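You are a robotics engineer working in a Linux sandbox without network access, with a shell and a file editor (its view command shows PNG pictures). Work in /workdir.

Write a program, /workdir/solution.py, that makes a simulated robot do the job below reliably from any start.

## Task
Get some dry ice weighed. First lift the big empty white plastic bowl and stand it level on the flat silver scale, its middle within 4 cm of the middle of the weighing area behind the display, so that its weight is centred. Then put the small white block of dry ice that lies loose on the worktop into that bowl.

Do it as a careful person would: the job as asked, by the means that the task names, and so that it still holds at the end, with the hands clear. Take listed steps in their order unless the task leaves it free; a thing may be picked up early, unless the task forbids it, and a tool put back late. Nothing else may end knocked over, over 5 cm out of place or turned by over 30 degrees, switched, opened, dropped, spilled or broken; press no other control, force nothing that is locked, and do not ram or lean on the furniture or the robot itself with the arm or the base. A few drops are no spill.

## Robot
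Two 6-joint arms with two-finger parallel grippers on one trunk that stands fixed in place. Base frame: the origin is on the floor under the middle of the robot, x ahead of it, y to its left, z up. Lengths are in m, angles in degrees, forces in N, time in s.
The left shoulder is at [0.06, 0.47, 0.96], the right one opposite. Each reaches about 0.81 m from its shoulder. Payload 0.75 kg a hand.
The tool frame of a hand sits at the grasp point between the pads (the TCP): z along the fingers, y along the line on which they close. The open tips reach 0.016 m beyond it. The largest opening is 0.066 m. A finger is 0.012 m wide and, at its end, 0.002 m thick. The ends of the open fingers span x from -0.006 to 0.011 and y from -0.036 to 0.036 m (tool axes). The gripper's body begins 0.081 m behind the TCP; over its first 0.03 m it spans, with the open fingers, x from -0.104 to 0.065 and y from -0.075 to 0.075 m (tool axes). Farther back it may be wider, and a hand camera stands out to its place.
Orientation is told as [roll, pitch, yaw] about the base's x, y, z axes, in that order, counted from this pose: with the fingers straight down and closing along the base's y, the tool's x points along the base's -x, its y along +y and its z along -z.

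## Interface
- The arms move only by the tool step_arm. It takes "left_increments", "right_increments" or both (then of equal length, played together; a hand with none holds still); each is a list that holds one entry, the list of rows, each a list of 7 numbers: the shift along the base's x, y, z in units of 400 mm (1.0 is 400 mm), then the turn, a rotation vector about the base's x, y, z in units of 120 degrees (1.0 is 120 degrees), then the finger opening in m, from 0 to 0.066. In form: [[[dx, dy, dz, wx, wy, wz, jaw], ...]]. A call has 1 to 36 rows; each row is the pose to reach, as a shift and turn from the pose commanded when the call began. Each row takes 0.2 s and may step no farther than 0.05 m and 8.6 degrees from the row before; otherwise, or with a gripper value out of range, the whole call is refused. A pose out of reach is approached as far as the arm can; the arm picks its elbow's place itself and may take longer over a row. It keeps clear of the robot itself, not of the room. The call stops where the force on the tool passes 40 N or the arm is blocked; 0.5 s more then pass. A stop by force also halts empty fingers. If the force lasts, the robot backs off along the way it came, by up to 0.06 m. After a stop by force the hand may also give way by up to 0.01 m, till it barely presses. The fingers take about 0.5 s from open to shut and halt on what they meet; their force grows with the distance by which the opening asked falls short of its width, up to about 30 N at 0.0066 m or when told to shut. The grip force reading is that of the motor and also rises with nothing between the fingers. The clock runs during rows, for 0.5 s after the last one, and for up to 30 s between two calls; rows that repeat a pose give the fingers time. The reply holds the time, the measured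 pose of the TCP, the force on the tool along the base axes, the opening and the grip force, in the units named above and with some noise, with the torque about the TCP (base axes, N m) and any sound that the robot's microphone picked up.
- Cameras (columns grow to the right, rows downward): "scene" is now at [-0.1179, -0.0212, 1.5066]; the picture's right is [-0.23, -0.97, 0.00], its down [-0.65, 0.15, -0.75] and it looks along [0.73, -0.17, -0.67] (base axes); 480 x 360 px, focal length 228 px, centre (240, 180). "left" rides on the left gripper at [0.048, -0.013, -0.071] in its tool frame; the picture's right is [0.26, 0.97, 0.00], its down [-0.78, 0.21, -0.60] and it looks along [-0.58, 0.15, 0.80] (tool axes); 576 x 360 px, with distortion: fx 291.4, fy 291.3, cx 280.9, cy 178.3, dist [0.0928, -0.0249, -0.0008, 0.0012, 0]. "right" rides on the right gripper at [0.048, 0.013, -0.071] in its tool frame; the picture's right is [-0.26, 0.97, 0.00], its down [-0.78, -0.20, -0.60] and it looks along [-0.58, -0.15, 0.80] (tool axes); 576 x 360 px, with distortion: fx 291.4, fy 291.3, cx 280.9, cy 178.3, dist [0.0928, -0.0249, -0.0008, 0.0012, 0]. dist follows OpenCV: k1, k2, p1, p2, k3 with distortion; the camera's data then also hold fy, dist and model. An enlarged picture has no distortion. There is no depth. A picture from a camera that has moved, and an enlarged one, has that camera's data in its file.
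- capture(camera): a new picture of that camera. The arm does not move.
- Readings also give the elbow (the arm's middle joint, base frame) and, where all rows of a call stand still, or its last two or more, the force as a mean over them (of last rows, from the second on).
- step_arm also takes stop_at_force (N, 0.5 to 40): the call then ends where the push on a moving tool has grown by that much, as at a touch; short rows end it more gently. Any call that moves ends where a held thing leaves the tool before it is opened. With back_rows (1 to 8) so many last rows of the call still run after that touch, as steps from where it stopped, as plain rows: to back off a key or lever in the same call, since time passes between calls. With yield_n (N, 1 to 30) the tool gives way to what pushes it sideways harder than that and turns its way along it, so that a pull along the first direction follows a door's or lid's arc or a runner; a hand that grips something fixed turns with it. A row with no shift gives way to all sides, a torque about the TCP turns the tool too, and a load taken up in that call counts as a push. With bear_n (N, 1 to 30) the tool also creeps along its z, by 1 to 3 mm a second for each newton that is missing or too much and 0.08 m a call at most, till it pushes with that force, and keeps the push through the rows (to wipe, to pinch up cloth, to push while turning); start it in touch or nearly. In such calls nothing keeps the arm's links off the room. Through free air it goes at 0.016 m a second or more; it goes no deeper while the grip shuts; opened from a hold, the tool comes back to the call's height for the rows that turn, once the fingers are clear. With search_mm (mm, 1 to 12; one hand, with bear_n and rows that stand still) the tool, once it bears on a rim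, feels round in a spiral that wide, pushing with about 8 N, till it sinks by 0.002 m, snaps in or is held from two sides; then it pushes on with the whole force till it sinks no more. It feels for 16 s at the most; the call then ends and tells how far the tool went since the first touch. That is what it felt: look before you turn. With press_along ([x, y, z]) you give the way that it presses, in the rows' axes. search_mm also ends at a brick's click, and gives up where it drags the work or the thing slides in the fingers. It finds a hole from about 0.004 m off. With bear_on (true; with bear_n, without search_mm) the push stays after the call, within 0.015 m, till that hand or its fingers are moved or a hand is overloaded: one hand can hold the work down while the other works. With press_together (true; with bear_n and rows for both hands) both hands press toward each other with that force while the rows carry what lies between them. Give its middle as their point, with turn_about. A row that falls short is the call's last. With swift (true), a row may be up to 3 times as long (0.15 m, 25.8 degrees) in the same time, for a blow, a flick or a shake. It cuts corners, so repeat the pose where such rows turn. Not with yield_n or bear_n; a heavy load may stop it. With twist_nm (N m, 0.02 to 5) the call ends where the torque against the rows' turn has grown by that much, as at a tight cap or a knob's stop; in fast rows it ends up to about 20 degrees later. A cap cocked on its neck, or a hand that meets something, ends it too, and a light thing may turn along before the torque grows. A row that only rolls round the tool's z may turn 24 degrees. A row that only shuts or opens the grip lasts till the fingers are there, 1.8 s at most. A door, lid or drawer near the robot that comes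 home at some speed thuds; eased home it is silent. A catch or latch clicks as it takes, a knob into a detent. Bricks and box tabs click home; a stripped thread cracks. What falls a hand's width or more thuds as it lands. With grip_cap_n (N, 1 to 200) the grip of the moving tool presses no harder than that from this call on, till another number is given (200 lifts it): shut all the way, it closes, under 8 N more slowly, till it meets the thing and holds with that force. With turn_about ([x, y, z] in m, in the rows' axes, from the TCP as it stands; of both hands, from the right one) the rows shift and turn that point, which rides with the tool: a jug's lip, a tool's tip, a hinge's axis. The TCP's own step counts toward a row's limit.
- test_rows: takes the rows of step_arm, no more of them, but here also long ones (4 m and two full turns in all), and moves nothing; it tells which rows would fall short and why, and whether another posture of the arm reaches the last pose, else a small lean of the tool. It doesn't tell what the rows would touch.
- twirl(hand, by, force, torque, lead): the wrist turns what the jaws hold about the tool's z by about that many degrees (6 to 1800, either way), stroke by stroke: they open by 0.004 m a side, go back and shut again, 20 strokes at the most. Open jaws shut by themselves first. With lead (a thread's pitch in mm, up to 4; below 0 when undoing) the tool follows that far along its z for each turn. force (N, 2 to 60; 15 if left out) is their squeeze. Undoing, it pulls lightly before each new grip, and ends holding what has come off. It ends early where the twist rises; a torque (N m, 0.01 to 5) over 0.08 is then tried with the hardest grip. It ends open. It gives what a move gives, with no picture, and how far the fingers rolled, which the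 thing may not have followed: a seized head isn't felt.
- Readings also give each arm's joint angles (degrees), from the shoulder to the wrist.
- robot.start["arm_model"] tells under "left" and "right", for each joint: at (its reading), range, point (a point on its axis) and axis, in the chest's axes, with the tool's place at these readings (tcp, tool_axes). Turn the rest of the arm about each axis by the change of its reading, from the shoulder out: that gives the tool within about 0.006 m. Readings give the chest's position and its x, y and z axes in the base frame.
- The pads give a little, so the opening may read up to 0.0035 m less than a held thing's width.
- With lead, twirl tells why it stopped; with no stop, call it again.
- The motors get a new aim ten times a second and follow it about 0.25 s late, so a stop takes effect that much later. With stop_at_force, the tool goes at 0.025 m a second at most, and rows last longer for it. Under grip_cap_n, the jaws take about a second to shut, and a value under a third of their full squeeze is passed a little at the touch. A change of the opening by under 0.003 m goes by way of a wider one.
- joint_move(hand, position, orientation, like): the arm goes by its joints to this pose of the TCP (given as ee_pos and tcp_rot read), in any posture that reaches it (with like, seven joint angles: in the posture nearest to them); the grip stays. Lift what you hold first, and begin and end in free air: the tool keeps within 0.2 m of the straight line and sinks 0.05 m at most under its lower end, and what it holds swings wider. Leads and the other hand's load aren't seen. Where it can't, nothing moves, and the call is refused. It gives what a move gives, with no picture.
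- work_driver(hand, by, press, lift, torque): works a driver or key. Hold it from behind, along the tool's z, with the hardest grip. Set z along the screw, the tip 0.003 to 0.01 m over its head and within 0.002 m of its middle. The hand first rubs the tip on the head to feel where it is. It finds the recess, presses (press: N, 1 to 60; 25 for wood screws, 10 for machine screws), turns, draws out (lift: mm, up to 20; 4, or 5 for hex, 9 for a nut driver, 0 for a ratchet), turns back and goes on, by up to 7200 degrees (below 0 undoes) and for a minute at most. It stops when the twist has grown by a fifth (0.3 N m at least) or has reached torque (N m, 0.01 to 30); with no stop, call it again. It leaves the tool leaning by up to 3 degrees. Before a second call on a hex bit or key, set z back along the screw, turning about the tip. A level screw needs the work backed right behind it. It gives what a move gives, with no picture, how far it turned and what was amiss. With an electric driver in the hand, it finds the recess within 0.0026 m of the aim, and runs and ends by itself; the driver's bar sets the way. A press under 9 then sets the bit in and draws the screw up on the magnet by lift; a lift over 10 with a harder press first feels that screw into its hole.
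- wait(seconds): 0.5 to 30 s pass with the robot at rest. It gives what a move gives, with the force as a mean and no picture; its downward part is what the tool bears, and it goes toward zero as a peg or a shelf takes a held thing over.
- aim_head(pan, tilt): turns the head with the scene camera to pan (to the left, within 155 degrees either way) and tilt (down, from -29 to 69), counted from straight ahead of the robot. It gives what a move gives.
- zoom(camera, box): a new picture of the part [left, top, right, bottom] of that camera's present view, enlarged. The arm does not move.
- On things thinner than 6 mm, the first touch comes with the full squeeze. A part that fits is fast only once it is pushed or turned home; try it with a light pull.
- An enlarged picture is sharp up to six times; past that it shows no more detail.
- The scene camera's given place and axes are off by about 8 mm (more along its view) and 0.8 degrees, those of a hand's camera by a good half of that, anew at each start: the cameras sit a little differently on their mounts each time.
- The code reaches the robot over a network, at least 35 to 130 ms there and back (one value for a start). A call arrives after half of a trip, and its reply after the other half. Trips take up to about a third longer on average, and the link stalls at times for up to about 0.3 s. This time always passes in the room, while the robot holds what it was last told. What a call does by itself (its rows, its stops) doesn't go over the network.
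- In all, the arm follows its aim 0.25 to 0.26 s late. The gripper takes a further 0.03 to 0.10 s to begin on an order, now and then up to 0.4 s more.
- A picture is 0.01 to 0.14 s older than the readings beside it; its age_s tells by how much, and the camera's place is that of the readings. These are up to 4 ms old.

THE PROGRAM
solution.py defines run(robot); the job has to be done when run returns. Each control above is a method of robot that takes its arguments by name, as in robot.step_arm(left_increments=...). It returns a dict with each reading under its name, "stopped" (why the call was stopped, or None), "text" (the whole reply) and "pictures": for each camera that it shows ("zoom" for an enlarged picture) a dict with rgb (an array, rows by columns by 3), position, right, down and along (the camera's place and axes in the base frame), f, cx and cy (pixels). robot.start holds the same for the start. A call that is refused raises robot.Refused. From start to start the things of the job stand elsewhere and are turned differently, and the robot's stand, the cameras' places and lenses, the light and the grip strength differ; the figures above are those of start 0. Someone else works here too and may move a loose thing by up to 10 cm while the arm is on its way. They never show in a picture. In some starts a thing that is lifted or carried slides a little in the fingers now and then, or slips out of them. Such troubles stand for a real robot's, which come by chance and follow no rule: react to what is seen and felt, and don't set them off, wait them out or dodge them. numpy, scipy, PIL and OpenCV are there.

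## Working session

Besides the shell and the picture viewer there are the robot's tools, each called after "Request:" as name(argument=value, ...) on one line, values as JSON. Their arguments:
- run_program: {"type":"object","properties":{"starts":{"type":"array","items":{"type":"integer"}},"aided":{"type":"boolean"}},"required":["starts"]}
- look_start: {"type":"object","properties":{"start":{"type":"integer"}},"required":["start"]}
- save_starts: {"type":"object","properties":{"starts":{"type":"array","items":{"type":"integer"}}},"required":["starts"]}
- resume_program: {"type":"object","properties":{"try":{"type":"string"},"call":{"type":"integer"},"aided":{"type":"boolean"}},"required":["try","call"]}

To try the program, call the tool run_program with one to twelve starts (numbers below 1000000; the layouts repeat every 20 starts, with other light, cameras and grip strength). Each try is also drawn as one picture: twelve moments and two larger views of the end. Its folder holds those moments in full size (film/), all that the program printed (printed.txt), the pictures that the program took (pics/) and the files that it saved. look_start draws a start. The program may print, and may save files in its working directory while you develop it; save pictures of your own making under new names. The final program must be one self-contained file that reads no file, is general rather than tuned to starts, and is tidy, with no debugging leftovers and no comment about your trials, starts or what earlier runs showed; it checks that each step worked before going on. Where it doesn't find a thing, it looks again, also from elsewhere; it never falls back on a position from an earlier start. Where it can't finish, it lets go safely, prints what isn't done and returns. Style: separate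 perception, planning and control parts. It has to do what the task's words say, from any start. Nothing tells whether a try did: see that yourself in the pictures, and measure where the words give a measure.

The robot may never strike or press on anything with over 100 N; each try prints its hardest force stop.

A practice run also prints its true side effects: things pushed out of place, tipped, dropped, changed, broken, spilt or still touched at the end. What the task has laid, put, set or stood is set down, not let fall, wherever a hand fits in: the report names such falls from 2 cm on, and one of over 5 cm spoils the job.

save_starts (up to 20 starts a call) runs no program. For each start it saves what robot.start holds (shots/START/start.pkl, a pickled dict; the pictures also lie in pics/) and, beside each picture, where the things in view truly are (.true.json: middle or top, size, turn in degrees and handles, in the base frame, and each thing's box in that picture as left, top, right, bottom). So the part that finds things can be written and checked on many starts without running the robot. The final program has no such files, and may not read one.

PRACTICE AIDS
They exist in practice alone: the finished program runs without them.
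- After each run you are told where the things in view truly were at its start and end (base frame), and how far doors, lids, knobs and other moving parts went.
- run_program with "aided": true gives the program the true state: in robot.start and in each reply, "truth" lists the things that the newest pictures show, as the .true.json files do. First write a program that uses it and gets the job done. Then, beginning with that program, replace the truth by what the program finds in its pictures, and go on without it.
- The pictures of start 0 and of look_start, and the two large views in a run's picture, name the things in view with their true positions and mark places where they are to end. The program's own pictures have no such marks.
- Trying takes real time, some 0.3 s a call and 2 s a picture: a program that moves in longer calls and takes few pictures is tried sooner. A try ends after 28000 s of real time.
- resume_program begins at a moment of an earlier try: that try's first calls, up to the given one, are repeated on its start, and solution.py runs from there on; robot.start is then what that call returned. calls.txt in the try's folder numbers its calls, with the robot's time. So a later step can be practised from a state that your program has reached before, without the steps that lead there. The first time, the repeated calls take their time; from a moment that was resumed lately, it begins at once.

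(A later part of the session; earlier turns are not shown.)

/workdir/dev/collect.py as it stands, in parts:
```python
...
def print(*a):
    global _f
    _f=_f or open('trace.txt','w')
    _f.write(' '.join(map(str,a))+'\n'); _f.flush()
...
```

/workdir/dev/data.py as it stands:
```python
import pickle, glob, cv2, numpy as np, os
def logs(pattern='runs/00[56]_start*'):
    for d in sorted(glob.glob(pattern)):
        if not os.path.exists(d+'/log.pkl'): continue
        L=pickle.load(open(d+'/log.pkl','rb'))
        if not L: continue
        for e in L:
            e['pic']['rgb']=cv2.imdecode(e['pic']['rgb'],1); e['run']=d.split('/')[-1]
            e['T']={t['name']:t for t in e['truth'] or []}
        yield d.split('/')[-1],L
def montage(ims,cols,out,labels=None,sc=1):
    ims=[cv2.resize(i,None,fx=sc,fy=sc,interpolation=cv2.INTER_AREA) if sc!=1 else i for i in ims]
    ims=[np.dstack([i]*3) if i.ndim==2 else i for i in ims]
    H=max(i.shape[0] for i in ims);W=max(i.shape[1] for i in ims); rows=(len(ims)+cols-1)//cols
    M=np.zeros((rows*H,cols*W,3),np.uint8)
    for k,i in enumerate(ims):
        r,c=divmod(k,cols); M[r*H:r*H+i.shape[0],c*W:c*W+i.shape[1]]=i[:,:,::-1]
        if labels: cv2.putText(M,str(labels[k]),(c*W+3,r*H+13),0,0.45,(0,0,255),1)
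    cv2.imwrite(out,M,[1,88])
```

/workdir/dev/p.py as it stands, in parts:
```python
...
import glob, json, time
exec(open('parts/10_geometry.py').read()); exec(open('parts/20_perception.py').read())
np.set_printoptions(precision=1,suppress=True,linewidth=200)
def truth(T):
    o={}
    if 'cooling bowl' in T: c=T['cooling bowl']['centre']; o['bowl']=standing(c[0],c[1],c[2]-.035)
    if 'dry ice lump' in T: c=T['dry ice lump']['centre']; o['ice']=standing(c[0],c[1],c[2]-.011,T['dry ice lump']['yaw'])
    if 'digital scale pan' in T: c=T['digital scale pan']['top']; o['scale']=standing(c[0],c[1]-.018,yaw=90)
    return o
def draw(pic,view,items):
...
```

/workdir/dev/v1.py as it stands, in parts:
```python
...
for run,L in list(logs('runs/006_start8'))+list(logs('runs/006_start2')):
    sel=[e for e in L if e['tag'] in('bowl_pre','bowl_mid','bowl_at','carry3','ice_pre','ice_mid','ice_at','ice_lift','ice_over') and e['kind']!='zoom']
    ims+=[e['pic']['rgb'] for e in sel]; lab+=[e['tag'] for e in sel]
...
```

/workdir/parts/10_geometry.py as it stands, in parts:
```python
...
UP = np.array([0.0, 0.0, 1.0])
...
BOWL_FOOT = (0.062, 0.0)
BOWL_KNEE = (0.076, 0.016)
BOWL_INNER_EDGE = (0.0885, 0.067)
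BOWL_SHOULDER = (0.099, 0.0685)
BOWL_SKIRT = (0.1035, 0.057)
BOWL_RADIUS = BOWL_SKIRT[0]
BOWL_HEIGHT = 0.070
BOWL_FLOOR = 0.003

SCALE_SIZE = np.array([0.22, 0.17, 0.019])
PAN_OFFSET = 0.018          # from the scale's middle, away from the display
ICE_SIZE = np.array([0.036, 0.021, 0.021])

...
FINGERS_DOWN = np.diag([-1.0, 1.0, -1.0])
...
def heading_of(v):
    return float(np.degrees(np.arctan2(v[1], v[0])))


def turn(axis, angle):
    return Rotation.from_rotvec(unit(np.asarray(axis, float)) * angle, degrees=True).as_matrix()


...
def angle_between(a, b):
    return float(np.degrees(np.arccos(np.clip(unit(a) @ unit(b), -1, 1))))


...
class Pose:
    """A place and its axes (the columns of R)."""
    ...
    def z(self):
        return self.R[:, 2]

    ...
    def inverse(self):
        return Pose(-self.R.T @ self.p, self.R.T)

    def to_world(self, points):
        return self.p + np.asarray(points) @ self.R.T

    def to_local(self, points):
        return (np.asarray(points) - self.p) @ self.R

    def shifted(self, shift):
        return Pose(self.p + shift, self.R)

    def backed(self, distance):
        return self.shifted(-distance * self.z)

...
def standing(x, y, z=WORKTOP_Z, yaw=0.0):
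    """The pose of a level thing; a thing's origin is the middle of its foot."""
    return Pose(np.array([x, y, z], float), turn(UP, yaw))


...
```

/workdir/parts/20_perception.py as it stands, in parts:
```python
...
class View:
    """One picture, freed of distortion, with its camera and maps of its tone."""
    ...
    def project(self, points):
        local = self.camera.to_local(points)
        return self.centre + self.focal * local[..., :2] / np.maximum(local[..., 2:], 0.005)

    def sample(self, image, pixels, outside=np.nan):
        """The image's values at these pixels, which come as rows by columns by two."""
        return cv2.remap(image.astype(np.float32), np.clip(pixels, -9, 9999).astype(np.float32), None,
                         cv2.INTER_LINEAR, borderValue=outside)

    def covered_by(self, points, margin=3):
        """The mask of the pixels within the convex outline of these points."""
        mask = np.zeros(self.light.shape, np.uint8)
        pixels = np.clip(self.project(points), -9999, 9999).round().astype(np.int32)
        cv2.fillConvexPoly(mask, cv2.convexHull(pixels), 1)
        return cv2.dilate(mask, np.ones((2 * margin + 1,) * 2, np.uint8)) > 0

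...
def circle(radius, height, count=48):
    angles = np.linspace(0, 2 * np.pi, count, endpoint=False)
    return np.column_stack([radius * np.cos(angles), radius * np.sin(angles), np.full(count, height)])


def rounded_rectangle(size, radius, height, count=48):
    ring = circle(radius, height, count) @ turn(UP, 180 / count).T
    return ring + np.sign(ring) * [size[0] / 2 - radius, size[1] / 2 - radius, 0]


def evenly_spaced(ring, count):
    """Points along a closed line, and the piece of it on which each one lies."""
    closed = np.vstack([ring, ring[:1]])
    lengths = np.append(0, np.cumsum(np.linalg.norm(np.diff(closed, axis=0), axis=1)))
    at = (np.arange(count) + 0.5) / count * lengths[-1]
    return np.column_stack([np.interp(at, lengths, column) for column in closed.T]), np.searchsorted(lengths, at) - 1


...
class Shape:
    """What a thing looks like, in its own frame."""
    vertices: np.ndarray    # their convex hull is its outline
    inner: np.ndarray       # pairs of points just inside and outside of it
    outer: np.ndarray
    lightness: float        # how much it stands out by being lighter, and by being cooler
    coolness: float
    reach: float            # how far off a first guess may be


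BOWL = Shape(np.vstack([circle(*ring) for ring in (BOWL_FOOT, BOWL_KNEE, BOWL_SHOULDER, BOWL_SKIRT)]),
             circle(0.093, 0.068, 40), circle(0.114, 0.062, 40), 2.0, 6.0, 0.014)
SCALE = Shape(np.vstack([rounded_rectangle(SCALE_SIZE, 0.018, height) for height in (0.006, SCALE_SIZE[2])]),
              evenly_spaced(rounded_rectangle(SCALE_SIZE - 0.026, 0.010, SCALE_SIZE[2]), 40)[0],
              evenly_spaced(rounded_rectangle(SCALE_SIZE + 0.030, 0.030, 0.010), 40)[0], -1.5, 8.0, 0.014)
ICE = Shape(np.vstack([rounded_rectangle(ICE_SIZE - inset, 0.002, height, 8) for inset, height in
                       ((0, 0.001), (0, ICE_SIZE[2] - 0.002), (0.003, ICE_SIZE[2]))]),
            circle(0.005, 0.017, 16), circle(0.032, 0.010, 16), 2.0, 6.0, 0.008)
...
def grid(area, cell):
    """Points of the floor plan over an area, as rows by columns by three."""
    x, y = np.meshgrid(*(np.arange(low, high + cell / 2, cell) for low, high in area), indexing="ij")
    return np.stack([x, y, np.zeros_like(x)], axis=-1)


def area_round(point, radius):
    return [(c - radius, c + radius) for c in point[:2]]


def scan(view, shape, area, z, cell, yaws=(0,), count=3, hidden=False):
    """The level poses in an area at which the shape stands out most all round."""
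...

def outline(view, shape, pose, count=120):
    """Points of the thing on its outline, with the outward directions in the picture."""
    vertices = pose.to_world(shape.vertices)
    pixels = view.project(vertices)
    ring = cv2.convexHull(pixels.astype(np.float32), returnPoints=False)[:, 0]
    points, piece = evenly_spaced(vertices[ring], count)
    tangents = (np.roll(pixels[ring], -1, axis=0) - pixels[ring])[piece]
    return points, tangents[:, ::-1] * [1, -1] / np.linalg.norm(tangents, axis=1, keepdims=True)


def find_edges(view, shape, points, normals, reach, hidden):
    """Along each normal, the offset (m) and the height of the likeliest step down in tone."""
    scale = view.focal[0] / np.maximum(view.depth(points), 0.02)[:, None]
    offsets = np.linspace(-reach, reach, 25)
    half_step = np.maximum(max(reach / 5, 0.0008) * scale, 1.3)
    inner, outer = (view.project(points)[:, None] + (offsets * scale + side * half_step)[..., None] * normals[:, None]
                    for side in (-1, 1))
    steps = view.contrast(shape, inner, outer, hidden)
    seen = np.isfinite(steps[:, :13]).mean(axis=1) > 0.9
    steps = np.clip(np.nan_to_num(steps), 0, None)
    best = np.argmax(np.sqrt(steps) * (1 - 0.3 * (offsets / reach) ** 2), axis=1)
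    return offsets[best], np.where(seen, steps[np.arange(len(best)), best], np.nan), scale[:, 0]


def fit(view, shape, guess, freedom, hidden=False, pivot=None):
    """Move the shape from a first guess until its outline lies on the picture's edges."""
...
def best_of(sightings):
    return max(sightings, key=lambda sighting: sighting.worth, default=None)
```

View /workdir/view/a.jpg

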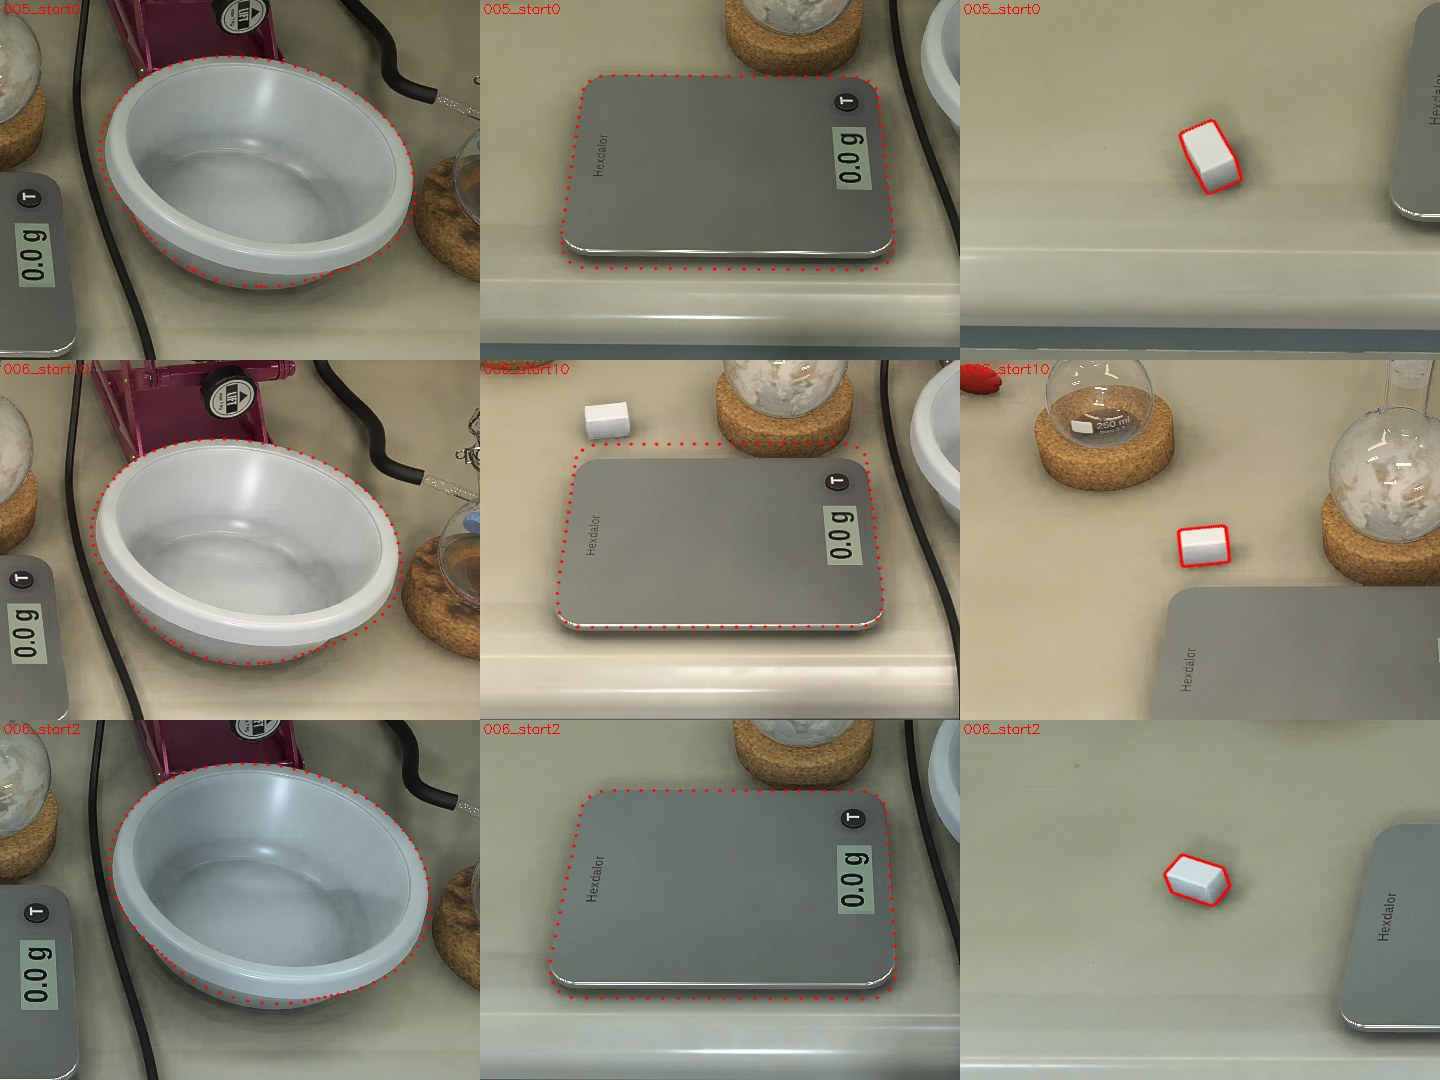

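```bash
cd /workdir; python - <<'EOF'
s=open('parts/20_perception.py').read()
s=s.replace('''    vertices: np.ndarray    # their convex hull is its outline
''','''    parts: list             # the vertices of each of its convex parts
''')
s=s.replace('''BOWL = Shape(np.vstack([circle(*ring) for ring in (BOWL_FOOT, BOWL_KNEE, BOWL_SHOULDER, BOWL_SKIRT)]),''','''BOWL = Shape([np.vstack([circle(*ring) for ring in rings]) for rings in
              ((BOWL_SHOULDER, BOWL_SKIRT), (BOWL_FOOT, BOWL_KNEE, BOWL_INNER_EDGE))],''')
s=s.replace("SCALE = Shape(np.vstack([rounded_rectangle(SCALE_SIZE, 0.018, height) for height in (0.006, SCALE_SIZE[2])]),","SCALE = Shape([np.vstack([rounded_rectangle(SCALE_SIZE, 0.018, height) for height in (0.006, SCALE_SIZE[2])])],")
s=s.replace("ICE = Shape(np.vstack([","ICE = Shape([np.vstack([").replace("(0.003, ICE_SIZE[2]))]),","(0.003, ICE_SIZE[2]))])],")
a=s.index('def outline('); b=s.index('def find_edges')
s=s[:a]+'''def outline(view, shape, pose, count=100):
    """Points of the thing on its outline, with the outward directions in the picture."""
    parts = [pose.to_world(vertices) for vertices in shape.parts]
    rings = [part[cv2.convexHull(view.project(part).astype(np.float32), returnPoints=False)[:, 0]] for part in parts]
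    found = []
    for ring in rings:
        points, piece = evenly_spaced(ring, count)
        pixels = view.project(ring)
        tangents = (np.roll(pixels, -1, axis=0) - pixels)[piece]
        normals = tangents[:, ::-1] * [1, -1] / np.linalg.norm(tangents, axis=1, keepdims=True)
        others = [view.project(other).astype(np.float32) for other in rings if other is not ring]
        free = [all(cv2.pointPolygonTest(other, pixel, False) < 0 for other in others)
                for pixel in view.project(points).tolist()]
        found.append((points[free], normals[free]))
    return tuple(map(np.vstack, zip(*found)))


'''+s[b:]
open('parts/20_perception.py','w').write(s)
EOF
cat > dev/t4.py <<'EOF'
exec(open('dev/p.py').read())
np.set_printoptions(precision=4)
runs=list(logs())
def mk(x):
    B=Shape([np.vstack([circle(*r) for r in rs]) for rs in (((x[0],x[1]),(x[2],x[3]),(.097,.07)),((x[4],0),(x[5],0.016),(x[6],.067)))],BOWL.inner,BOWL.outer,2,6,.014)
    S=Shape([np.vstack([rounded_rectangle([x[7],x[8]],x[9],h) for h in (x[10],.019)])],SCALE.inner,SCALE.outer,-1.5,8,.014)
    I=Shape([np.vstack([rounded_rectangle(np.array([x[11],x[12]])-i,0.002,h,8) for i,h in((0,0.001),(0,x[13]-.002),(.003,x[13]))])],ICE.inner,ICE.outer,2,6,.008)
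    return dict(bowl=B,scale=S,ice=I)
x=np.array([.099,.0685,.1035,.057,.062,.076,.0885, .22,.162,.018,.008, .036,.021,.021]); x0=x.copy()
cams=np.zeros((len(runs),6))
for it in range(3):
    Sh=mk(x); obs=[]
    for r,(run,L) in enumerate(runs):
        t=truth(L[0]['T']); E={e['tag']:e for e in L}
        for n,tag,fr in(('bowl','zbowl',(.05,.05,.05,2,2,0)),('scale','zscale',(.05,.05,.05,2,2,40)),('ice','zice',(.05,.05,.05,0,0,40)),('bowl','placed',(.05,.05,.05,2,2,0))):
            if tag=='placed' and run.endswith('start3'): continue
            v=View(E[tag]['pic']); tp=truth(E[tag]['T'])[n] if tag=='placed' else t[n]
            g=scan(v,Sh[n],area_round(tp.p,.04),tp.p[2],.004,(heading_of(tp.R[:,0]),),1)[0]
            s=fit(v,Sh[n],g,fr); s=fit(v,Sh[n],s.pose,fr)
            P,N=outline(v,Sh[n],s.pose); o,h,sc=find_edges(v,Sh[n],P,N,0.005 if n!='ice' else .003,False); ok=np.nan_to_num(h)>.35
            obs.append((r,n,v,tp,(v.project(P)+(o*sc)[:,None]*N)[ok],sc.mean()))
    def sd(v,sh,pose,U):
        D=[]
        for part in sh.parts:
            px=v.project(pose.to_world(part)); ring=px[cv2.convexHull(px.astype(np.float32),returnPoints=False)[:,0]]
            tg=np.roll(ring,-1,0)-ring; nn=tg[:,::-1]*[1,-1]/np.linalg.norm(tg,axis=1,keepdims=True)
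            D.append(((U@nn.T)-(ring*nn).sum(1)).max(1))
        return np.min(D,0)
    def res(z):
        Sh=mk(z[:len(x)]); C=z[len(x):].reshape(-1,6); R=[]
        for r,n,v,tp,U,sc in obs:
            c=v.camera; E=Pose(c.p+C[r,:3],Rotation.from_rotvec(C[r,3:]).as_matrix())@Pose(-c.p,np.eye(3))
            R.append(sd(v,Sh[n],E@tp,U)/sc*1000)
        return np.concatenate(R+[(C[:,:3]/.012).ravel()*2,(C[:,3:]/.012).ravel()*2,(z[:len(x)]-x0)/.002])
    sol=optimize.least_squares(res,np.concatenate([x,cams.ravel()]),loss='cauchy',f_scale=.8,diff_step=None,x_scale=.01,max_nfev=12)
    x=sol.x[:len(x)]; cams=sol.x[len(x):].reshape(-1,6); print(x,np.median(abs(sol.fun)))
np.set_printoptions(precision=1)
a=np.array([.707,0,-.707]);u=np.array([.707,0,.707])
for (run,_),c in zip(runs,cams): print(run,np.array([c[:3]@a,c[1],c[:3]@u])*1000,np.degrees(c[3:]))
EOF
time python dev/t4.py
```

```text
[0.1026 0.0671 0.1042 0.0546 0.0632 0.0829 0.0885 0.219  0.1633 0.0209 0.0036 0.0342 0.0199 0.0211] 0.3366845513911026
[0.1027 0.067  0.1041 0.0554 0.062  0.0829 0.0885 0.2191 0.1632 0.0212 0.0036 0.0342 0.0199 0.0211] 0.25953388894262364
[0.1027 0.0669 0.1041 0.0554 0.062  0.083  0.0885 0.2191 0.1631 0.0213 0.0034 0.0342 0.0199 0.0211] 0.2543146425226395
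005_start0 [ 4.2 -3.1  1.5] [ 0.2 -0.2 -0.5]
005_start11 [ -1.5  -5.  -10.4] [ 0.1 -0.4 -0. ]
005_start6 [-12.4  -3.6   0.2] [ 0.4  0.4 -0.2]
006_start1 [-7.5  3.9 -7.7] [ 0.1  0.  -0.4]
006_start10 [5.6 2.4 2.9] [-0.1  0.8  0. ]
006_start12 [-0.6 -0.3 -9.2] [ 0.5 -0.7  0.7]
006_start16 [  6.2  -4.2 -12.1] [ 0.4 -0.7  0.2]
006_start2 [-21.7  -0.7  -6.2] [-0.4 -1.1 -0.3]
006_start3 [  2.    8.3 -11.6] [ 0.5 -0.7  0.3]
006_start5 [ 9.4  6.5 -4.6] [ 0.1 -0.2  0. ]
006_start8 [11.3  8.   1.2] [-0.6  0.9  0.2]
real	0m12.719s
user	0m15.188s
sys	0m0.385s
```

```bash
cd /workdir; python - <<'EOF'
s=open('parts/10_geometry.py').read()
s=s.replace("BOWL_KNEE = (0.076, 0.016)","BOWL_KNEE = (0.0825, 0.016)").replace("BOWL_SHOULDER = (0.099, 0.0685)","BOWL_CREST = (0.097, 0.070)\nBOWL_SHOULDER = (0.1025, 0.067)").replace("BOWL_SKIRT = (0.1035, 0.057)","BOWL_SKIRT = (0.104, 0.0555)")
s=s.replace("BOWL_HEIGHT = 0.070","BOWL_HEIGHT = BOWL_CREST[1]").replace("[0.22, 0.17, 0.019]","[0.219, 0.163, 0.019]").replace("[0.036, 0.021, 0.021]","[0.035, 0.020, 0.021]")
open('parts/10_geometry.py','w').write(s)
s=open('parts/20_perception.py').read()
s=s.replace("((BOWL_SHOULDER, BOWL_SKIRT),","((BOWL_CREST, BOWL_SHOULDER, BOWL_SKIRT),").replace("rounded_rectangle(SCALE_SIZE, 0.018, height) for height in (0.006,","rounded_rectangle(SCALE_SIZE, 0.021, height) for height in (0.0035,")
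s=s.replace("((0, 0.001), (0, ICE_SIZE[2] - 0.002), (0.003, ICE_SIZE[2]))","((0.0005, 0.001), (0.0005, ICE_SIZE[2] - 0.002), (0.0035, ICE_SIZE[2]))")
open('parts/20_perception.py','w').write(s)
EOF
cat >> dev/p.py <<'EOF'
def tcp(e,h=None):
    h=h or e['cam']; r=e['read']
    return Pose(np.array(r[h+'_ee_pos']),Rotation.from_euler('xyz',r[h+'_tcp_rot'],degrees=True).as_matrix()@FINGERS_DOWN)
EOF
cat > dev/t5.py <<'EOF'
exec(open('dev/p.py').read())
ims=[];lab=[]
for run,L in logs():
    E={e['tag']:e for e in L}; t=truth(L[0]['T']); out=run[4:]+' '
    pin=tcp(E['bowl_at']).backed(.024).p
    for tag in('bowl_pre','bowl_mid','bowl_at'):
        e=E[tag]; v=View(e['pic'])
        G=scan(v,BOWL,area_round(t['bowl'].p,.13),.9,.006,(0,),3)
        S=[fit(v,BOWL,g,(.03,.03,.005,4,4,0),pivot=g.p+pin-t['bowl'].p) for g in G]; s=best_of(S); k=[x is s for x in S].index(True)
        out+=f"| r{k} {(s.pose.to_world(t['bowl'].to_local(pin))-pin)*1000} {s.pose.z[:2]*57.3} {s.seen:.2f} {s.support:.2f}"
        if run[4:] in('start2','start11','start8','start1'): ims.append(draw(e['pic'],v,[(BOWL,s.pose,(255,0,0))])); lab.append(run)
    print(out)
montage(ims,3,'view/a.jpg',lab,.8)
EOF
python dev/t5.py
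```

```text
start0 | r0 [ 1.7 -4.6  0.9] [0.7 1.8] 0.58 1.00| r2 [ 3.7 -3.3  1.1] [0.6 1.6] 0.50 0.96| r0 [ 51.1 -74.2   0.5] [ 0.7 -1.6] 0.30 0.58
start11 | r0 [11.9 13.5  1.4] [-1.4 -1.6] 0.50 1.00| r0 [11.3 11.   1.2] [-1.  -1.3] 0.46 0.98| r0 [10.2  8.8  1.5] [-0.7 -1.6] 0.41 0.92
start6 | r0 [ 7.7 -1.7  0.3] [0.3 4.3] 0.57 1.00| r1 [7.8 0.  0.1] [-0.3  4.7] 0.48 1.00| r2 [ 36.2 -62.    0.1] [ 1.1 -0.3] 0.20 0.52
start1 | r0 [-1.3 -3.9  0.2] [1.2 0.7] 0.55 0.98| r0 [ 0.4 -2.6  0.6] [1.2 0.6] 0.49 0.98| r1 [112.8   9.   -1. ] [3.9 1.5] 0.29 0.58
start10 | r0 [-1.3 -2.4  1.6] [-0.3  0.3] 0.56 1.00| r0 [-1.3 -1.2  1.3] [-0.2  0. ] 0.47 0.98| r1 [134.9  51.6  -0.9] [2.7 2. ] 0.27 0.50
start12 | r0 [  0.5 -14.5  -1. ] [0.8 1.4] 0.51 0.98| r2 [ 45.1 -48.1  -0.1] [ 2.7 -0.9] 0.28 0.49| r1 [  3.3 -13.2   0.1] [0.8 1.5] 0.38 0.94
start16 | r0 [  9.9 -18.7   1.4] [-0.6  2. ] 0.52 1.00| r0 [ 10.7 -16.4   1.4] [-1.   1.2] 0.42 1.00| r2 [ 11.1 -13.3   1.5] [-0.5  1.1] 0.39 0.96
start2 | r0 [0.8 8.2 6.5] [-2.6 -0. ] 0.61 0.98| r0 [0.3 9.9 4.9] [-2.2 -1.4] 0.50 0.98| r1 [-113.2  101.4    0.5] [-2.2 -0.7] 0.32 0.40
start3 | r0 [ 3.7 -4.7  6. ] [-1.9 -4.7] 0.56 1.00| r1 [ 1.6 -2.5  5.3] [-1.2 -6. ] 0.46 0.95| r0 [ 69.7 -66.5   0.7] [-0.8 -1. ] 0.28 0.33
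start5 | r0 [ 2.1 -6.5  1.4] [-0.9  2.5] 0.53 1.00| r0 [ 1.8 -2.7  0.6] [-0.7  2.2] 0.47 0.96| r0 [ 42.1 -94.6   1.1] [-1.4 -2.1] 0.24 0.53
start8 | r0 [-4.4  2.4  3.3] [-1.  -1.3] 0.57 1.00| r0 [-5.4  0.4  3.3] [-1.6 -1.2] 0.46 0.92| r2 [-21.6 -34.6   3.3] [-0.4 -4.5] 0.23 0.68
```

View /workdir/view/a.jpg

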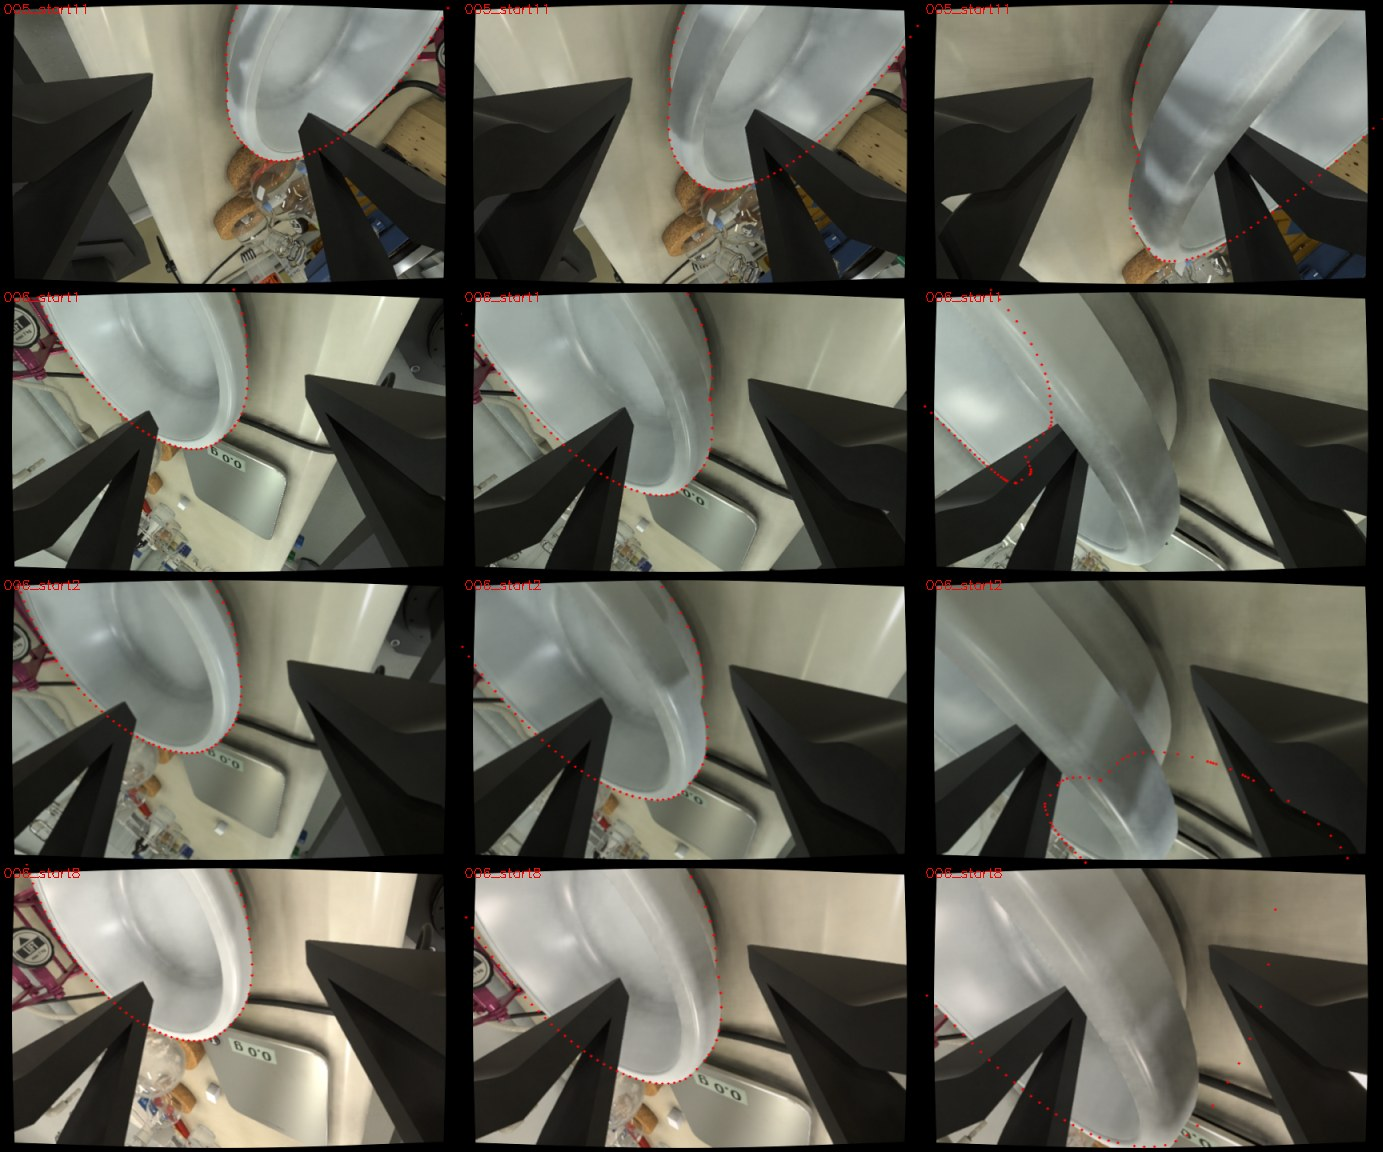

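```bash
cd /workdir; cat > dev/t6.py <<'EOF'
exec(open('dev/p.py').read())
ims=[];lab=[]
for run,L in logs():
    E={e['tag']:e for e in L}; out=run[4:]+' '
    for tag in('ice_pre','ice_mid','ice_at'):
        e=E[tag]; v=View(e['pic']); t=truth(L[0]['T']); t.update(truth(e['T']))
        G=scan(v,ICE,area_round(t['ice'].p,.13),.9,.004,(0,),4)
        S=[best_of([fit(v,ICE,standing(*g.p,y),(.03,.03,.008,0,0,40)) for y in range(0,180,30)]) for g in G]; s=best_of(S); k=[x is s for x in S].index(True)
        out+=f"| r{k} {(s.pose.p-t['ice'].p)*1000} {(heading_of(s.pose.R[:,0])-heading_of(t['ice'].R[:,0])+90)%180-90:.0f} {s.seen:.2f} {s.support:.2f} o{max([x.worth for x in S if x is not s],default=0):.2f}"
        if run[4:] in('start0','start11','start8','start10'): ims.append(draw(e['pic'],v,[(ICE,x.pose,(255,0,0) if x is s else (0,0,255)) for x in S])); lab.append(run)
    print(out)
montage(ims,3,'view/a.jpg',lab,.8)
EOF
python dev/t6.py
```

```text
start0 | r0 [-0.1  8.4 -1.5] 1 0.96 0.91 o0.55| r0 [-1.1  7.3 -2.5] 2 1.00 0.85 o0.49| r0 [-1.2  6.3 -3. ] 1 1.00 0.89 o0.38
start11 | r0 [-1.7  8.9 -1.3] 0 1.00 1.00 o0.45| r0 [-1.3  6.1 -1.2] -1 1.00 1.00 o0.55| r2 [-25.6  25.    0. ] -55 1.00 0.56 o0.51
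start6 | r0 [-0.7 -3.3  6.2] 1 1.00 1.00 o0.38| r0 [ 0.7 -1.1  5.1] -0 1.00 1.00 o0.39| r0 [1.4 0.6 3.8] 1 1.00 1.00 o0.41
start1 | r0 [-1.3  1.4  3.7] -1 1.00 1.00 o0.61| r0 [-2.2  2.   3.3] -0 1.00 1.00 o0.39| r0 [-2.6  2.6  2.7] 0 1.00 1.00 o0.75
start10 | r0 [  5.8 -16.8   6. ] -4 0.76 0.87 o0.47| r0 [ 4.1 -6.3 13.8] -1 1.00 0.99 o0.53| r0 [ 2.6 -6.3  8. ] -1 1.00 0.99 o0.54
start12 | r0 [ 0.4  4.7 -2.9] -0 1.00 0.99 o0.55| r0 [-1.4  2.7 -0.8] 0 0.87 1.00 o0.54| r0 [-2.5 -0.  -2. ] 0 1.00 0.98 o0.52
start16 | r0 [ 2.4 -2.6 -4.4] 1 1.00 1.00 o0.61| r0 [-1.  -2.5 -2.5] 2 0.95 0.98 o0.50| r0 [0.5 2.7 2.3] 15 0.97 0.75 o0.43
start2 | r0 [ 1.9 -0.6  3.7] 3 1.00 1.00 o0.62| r0 [ 3.4 -0.6  3.9] 4 1.00 1.00 o0.51| r0 [ 4.5 -0.3  3.4] 4 1.00 1.00 o0.50
start3 | r2 [-18.    5.5   3.6] 5 0.74 1.00 o0.60| r2 [-13.4   9.7   1.8] 7 1.00 1.00 o0.62| r0 [-13.7  12.9   4.9] 9 1.00 0.87 o0.67
start5 | r0 [-0.8 -0.1 -2.6] -1 1.00 1.00 o0.55| r0 [ 1.8 -0.1 -3.7] -0 1.00 1.00 o0.60| r0 [ 3.9 -0.2 -4.3] -0 1.00 1.00 o0.74
start8 | r0 [-2.9  1.1 -0.4] 1 1.00 1.00 o0.61| r0 [-2.8  0.4 -0.1] 0 1.00 1.00 o0.57| r1 [ -41.7 -154.     4.6] -12 0.96 0.72 o0.60
```

View /workdir/view/a.jpg

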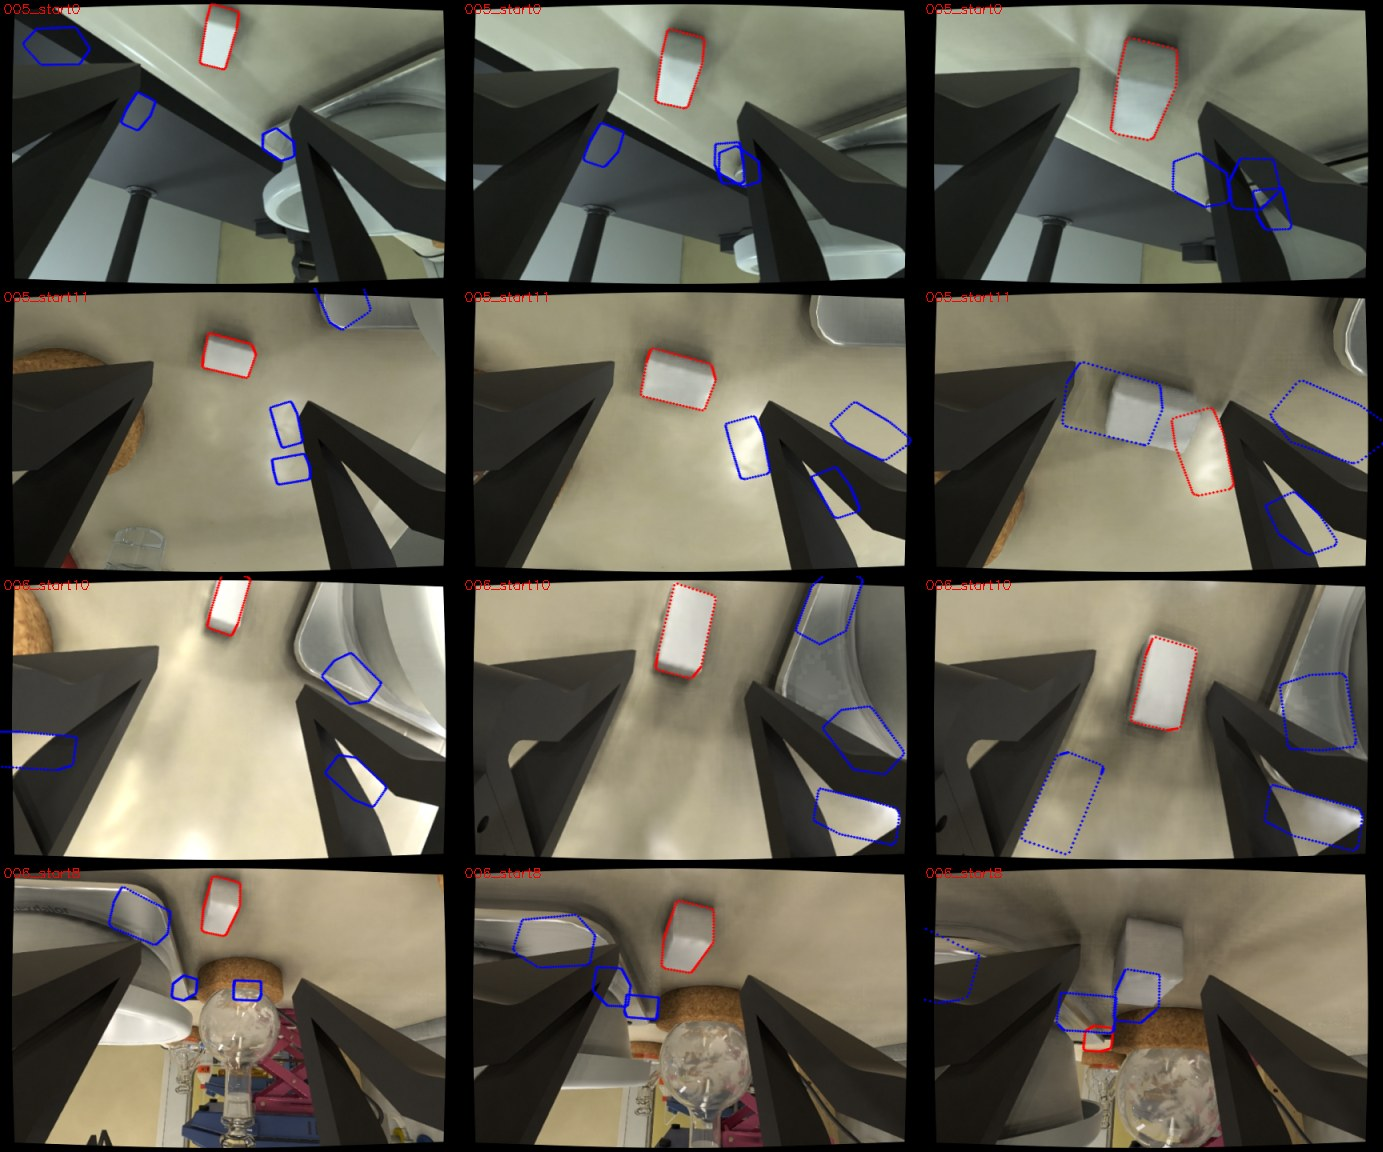

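```bash
cd /workdir; cat > dev/t7.py <<'EOF'
exec(open('dev/p.py').read())
ims=[];lab=[]
for run,L in logs():
    if run[4:] not in('start0','start11','start8','start2'): continue
    pic=L[0]['pic']; v=View(pic); G=grid(((0.12,0.84),(-0.62,0.66)),0.004)+.9*UP; px=v.project(G)
    rgb=cv2.remap(pic['rgb'],px.astype(np.float32),None,cv2.INTER_LINEAR)
    w,g,l=(v.sample(m,px) for m in(v.warmth,v.green,v.light))
    core=(G[...,0]>.34)&(G[...,0]<.52)&(G[...,1]>.1)&(G[...,1]<.45)
    w0,g0,l0=(np.nanmedian(m[core]) for m in(w,g,l))
    f=lambda a:np.clip(128+a,0,255).astype(np.uint8)[::-1,::-1]
    ims+=[rgb[::-1,::-1],f((w-w0)*600),f((g-g0)*1200),f((l-l0)*200)]
montage(ims,4,'view/a.jpg',None,1.15)
EOF
python dev/t7.py 2>&1 | tail -3
```

```text
/workdir/dev/t7.py:10: RuntimeWarning: invalid value encountered in cast
  f=lambda a:np.clip(128+a,0,255).astype(np.uint8)[::-1,::-1]
```

View /workdir/view/a.jpg

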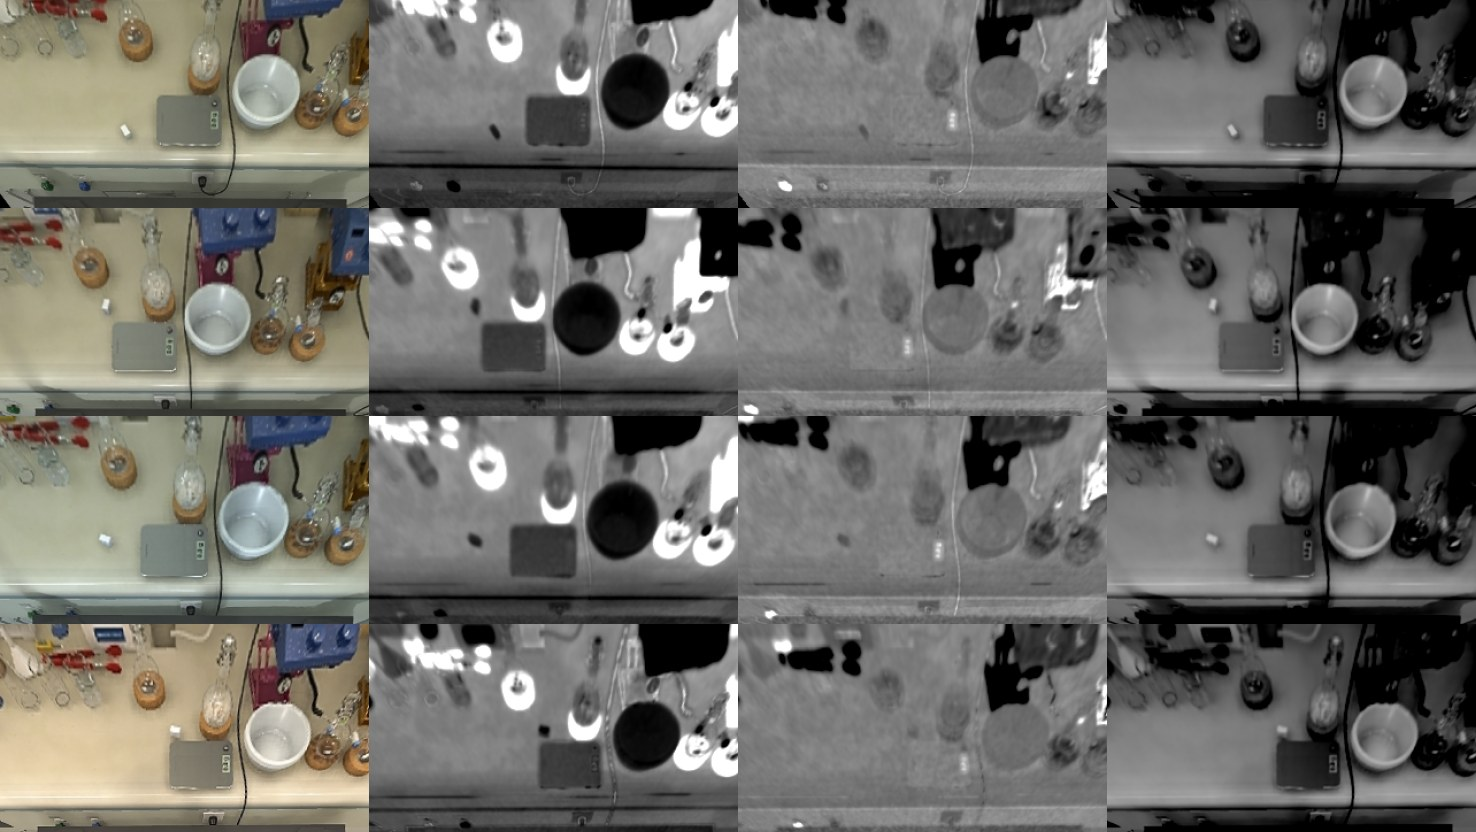

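```bash
cd /workdir; cat > dev/t8.py <<'EOF'
exec(open('dev/p.py').read())
ims=[];lab=[]
def slide(v,pose,local,z):
    m=pose.to_world(local); r=m-v.camera.p; return pose.shifted(r*(z-m[2])/r[2])
for run,L in logs():
    E={e['tag']:e for e in L}; t=truth(L[0]['T']); out=run[4:]+' '
    held=tcp(E['bowl_at']).inverse()@t['bowl']; hn=E['bowl_at']['cam']; pin=t['bowl'].to_local(tcp(E['bowl_at']).backed(.024).p)
    for e in L:
        if e['tag'].startswith('carry') and e['kind']=='zoom':
            v=View(e['pic']); g=tcp(e,hn)@held; T=e['T']['cooling bowl']
            G=scan(v,BOWL,area_round(g.p,.05),g.p[2],.005,(0,),1)
            s=best_of([fit(v,BOWL,Pose(G[0].p,turn(np.cross(UP,pin),a)@g.R),(.03,.03,.03,10,10,0)) for a in(-10,0,10)])
            p=slide(v,s.pose,pin,g.to_world(pin)[2])
            out+=f"| {(p.to_world([0,0,.035])-T['centre'])*1000} tilt {angle_between(p.z,UP):.0f}/{T['tilt']} {s.seen:.2f} {s.support:.2f}"
            if run[4:] in('start11','start8','start2'): ims.append(draw(e['pic'],v,[(BOWL,s.pose,(255,0,0))])); lab.append(run)
    print(out)
montage(ims,3,'view/a.jpg',lab,.8)
ims=[];lab=[]
for run,L in logs():
    if run.endswith('t3'): continue
    E={e['tag']:e for e in L}; t=truth(L[0]['T']); out=run[4:]+' '
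    for tag in('placed','end'):
        e=E[tag]; v=View(e['pic']); T=truth(e['T'])
        g=scan(v,BOWL,area_round(T['bowl'].p,.05),.919,.005,(0,),1)[0]; b=fit(v,BOWL,g,(.03,.03,.03,10,10,0)); bp=slide(v,b.pose,[0,0,.05],.969)
        hid=v.covered_by(b.pose.to_world(np.vstack(BOWL.parts)),6)
        G=scan(v,SCALE,area_round(t['scale'].p,.12),.9,.008,range(0,180,15),3,hid)
        S=[fit(v,SCALE,g,(.03,.03,.01,0,0,40),hid) for g in G]; s=best_of(S); sp=slide(v,s.pose,[0,0,.015],.915)
        out+=f"| B {(bp.p-T['bowl'].p)[:2]*1000} {angle_between(bp.z,UP):.0f} {b.seen:.2f} {b.support:.2f} S {(sp.p-t['scale'].p)[:2]*1000} {heading_of(sp.R[:,0]):.0f} {s.seen:.2f} {s.support:.2f}"
        hid=~v.covered_by(b.pose.to_world(circle(*BOWL_INNER_EDGE)),0)
        G=scan(v,ICE,area_round(b.pose.p,.06),b.pose.p[2]+.003,.004,(0,),4,hid)
        I=[best_of([fit(v,ICE,standing(*g.p,y),(.03,.03,.004,0,0,40),hid) for y in range(0,180,30)]) for g in G]; i=best_of(I)
        if i: out+=f" I {(i.pose.p-T['ice'].p)[:2]*1000 if 'ice' in T else ''} {i.seen:.2f} {i.support:.2f}"
        if tag=='end': ims.append(draw(e['pic'],v,[(BOWL,b.pose,(255,0,0)),(SCALE,s.pose,(0,0,255))]+([(ICE,i.pose,(0,160,0))] if i else []))); lab.append(run)
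    print(out)
montage(ims,4,'view/b.jpg',lab,.75)
EOF
python dev/t8.py 2>&1 | tail -30
```

```text
start0 | [ 1.8 -5.   1.9] tilt 5/3 0.66 0.96| [ 7.4 -5.2 -1. ] tilt 5/5 0.73 0.90| [ 7.8 -6.2 -1. ] tilt 5/5 0.77 0.81
start11 | [-10.1  -3.1   3.1] tilt 6/5 0.84 0.74| [-9.6 -4.7  4.9] tilt 6/5 0.72 0.96| [-7.8 -6.1  1.8] tilt 5/5 0.76 0.88
start6 | [-13.   -1.3   2.2] tilt 6/5 0.68 0.93| [-11.   -1.6   3. ] tilt 6/5 0.73 0.81| [-6.4 -1.8  0.6] tilt 5/5 0.78 0.72
start1 | [-15.7   3.2   1.9] tilt 8/8 0.78 0.95| [-15.3   3.4   4.6] tilt 9/8 0.71 0.94| [-17.    1.9   7. ] tilt 9/9 0.80 0.82
start10 | [-13.8   6.8   1.5] tilt 6/5 0.73 0.96| [-10.3   3.1   1.5] tilt 6/7 0.69 0.94| [-11.3   0.7   2.1] tilt 6/6 0.80 0.78
start12 | [-1.5 13.5  3. ] tilt 8/7 0.71 0.94| [-1.1 10.2  3. ] tilt 7/7 0.82 0.83| [-1.6  9.   2.2] tilt 7/7 0.78 0.83
start16 | [-9.8  9.1  5.8] tilt 6/6 0.71 0.96| [-8.2  6.5  8.4] tilt 5/5 0.81 0.83| [-13.    0.9  12.2] tilt 7/6 0.79 0.86
start2 | [  6.7 -14.6   3.3] tilt 4/2 0.72 0.95| [  2.6 -10.7   2.2] tilt 5/4 0.77 0.87| [  1.2  -5.5 -16.5] tilt 3/7 0.78 0.80
start3 | [ 0.3 17.2 -1.4] tilt 10/11 0.77 0.87| [-1.1 14.6  0.4] tilt 12/12 0.79 0.91| [-3.8 13.1  3.2] tilt 14/12 0.82 0.85
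start5 | [-8.1 13.2  2.3] tilt 6/5 0.70 0.97| [-5.3 11.   4. ] tilt 6/6 0.65 0.96| [-7.1  7.3  5. ] tilt 6/6 0.79 0.75
start8 | [-9.8 10.  -0.1] tilt 5/5 0.75 0.88| [-5.8  6.9 -0.8] tilt 6/7 0.83 0.85| [-8.3  3.3 -0.9] tilt 6/7 0.81 0.82
start0 | B [ 7.6 -5.5] 1 1.00 0.88 S [ 6.3 -5.2] 90 0.37 0.91 I [  74.7 -192.7] 1.00 0.15| B [ 7.6 -5.5] 1 1.00 0.88 S [ 6.3 -5.2] 90 0.38 0.88 I [ 6.9 -5.1] 1.00 0.82
start11 | B [-6.3 -4.4] 1 1.00 0.88 S [-6.  -3.9] 90 0.45 0.90 I [-114.9 -111.9] 1.00 0.17| B [-6.3 -4.4] 1 1.00 0.90 S [-6.  -3.9] 90 0.45 0.89 I [-4.5 -3.9] 1.00 0.81
start6 | B [-7.  -1.8] 1 1.00 0.86 S [0.2 0.9] 93 0.34 0.89 I [ -22.  -290.6] 1.00 0.14| B [-7.  -1.8] 1 1.00 0.86 S [0.4 0.8] 93 0.34 0.87 I [-11.8  -1.5] 1.00 0.69
start1 | B [-11.2   2.4] 1 1.00 0.83 S [-11.7   2.3] 90 0.57 0.89 I [-117.4 -185.7] 1.00 0.13| B [-11.2   2.3] 1 1.00 0.83 S [-11.8   2.5] 90 0.57 0.91 I [-0.8  1.3] 1.00 0.45
start10 | B [-11.3   0.6] 1 1.00 0.93 S [-9.3  1.5] 91 0.47 0.93 I  1.00 0.13| B [-11.   -0.1] 1 1.00 0.87 S [-9.   1.7] 91 0.32 0.91 I [-2. -0.] 1.00 0.79
start12 | B [-0.  10.3] 1 1.00 0.88 S [-1.2 11.2] 91 0.41 0.90 I [ 13.1 -55.6] 1.00 0.11| B [-0.1 10.3] 1 1.00 0.91 S [-0.7 11. ] 91 0.42 0.95 I [0.3 8.9] 1.00 0.77
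start16 | B [-3.8  0.9] 0 1.00 0.91 S [-4.3  3.2] 90 0.44 0.89 I [  65.8 -173.3] 1.00 0.16| B [-3.8  0.8] 1 1.00 0.91 S [-4.4  3.1] 90 0.45 0.92 I [2.8 1.8] 1.00 0.83
start2 | B [ 9.7 -4.2] 0 1.00 0.98 S [ 3.1 -8.9] 90 0.56 0.76 I [  -2.  -216.2] 1.00 0.16| B [ 9.7 -4.2] 0 1.00 0.98 S [ 3.4 -8.8] 90 0.56 0.78 I [-7.8 -6.9] 1.00 0.75
start5 | B [-3.1  7.6] 1 1.00 0.90 S [-1.1  8.8] 90 0.43 0.87 I [ -97.  -232.1] 1.00 0.14| B [-3.   7.6] 1 1.00 0.89 S [-1.6  8.6] 90 0.44 0.88 I [23.5 10.3] 1.00 0.41
start8 | B [-12.5   3. ] 2 1.00 0.84 S [-10.4   5. ] 91 0.37 0.94 I  1.00 0.11| B [-12.4   2.9] 2 1.00 0.84 S [-10.6   4.9] 91 0.38 0.93 I [-0.2  1.9] 1.00 0.77
```

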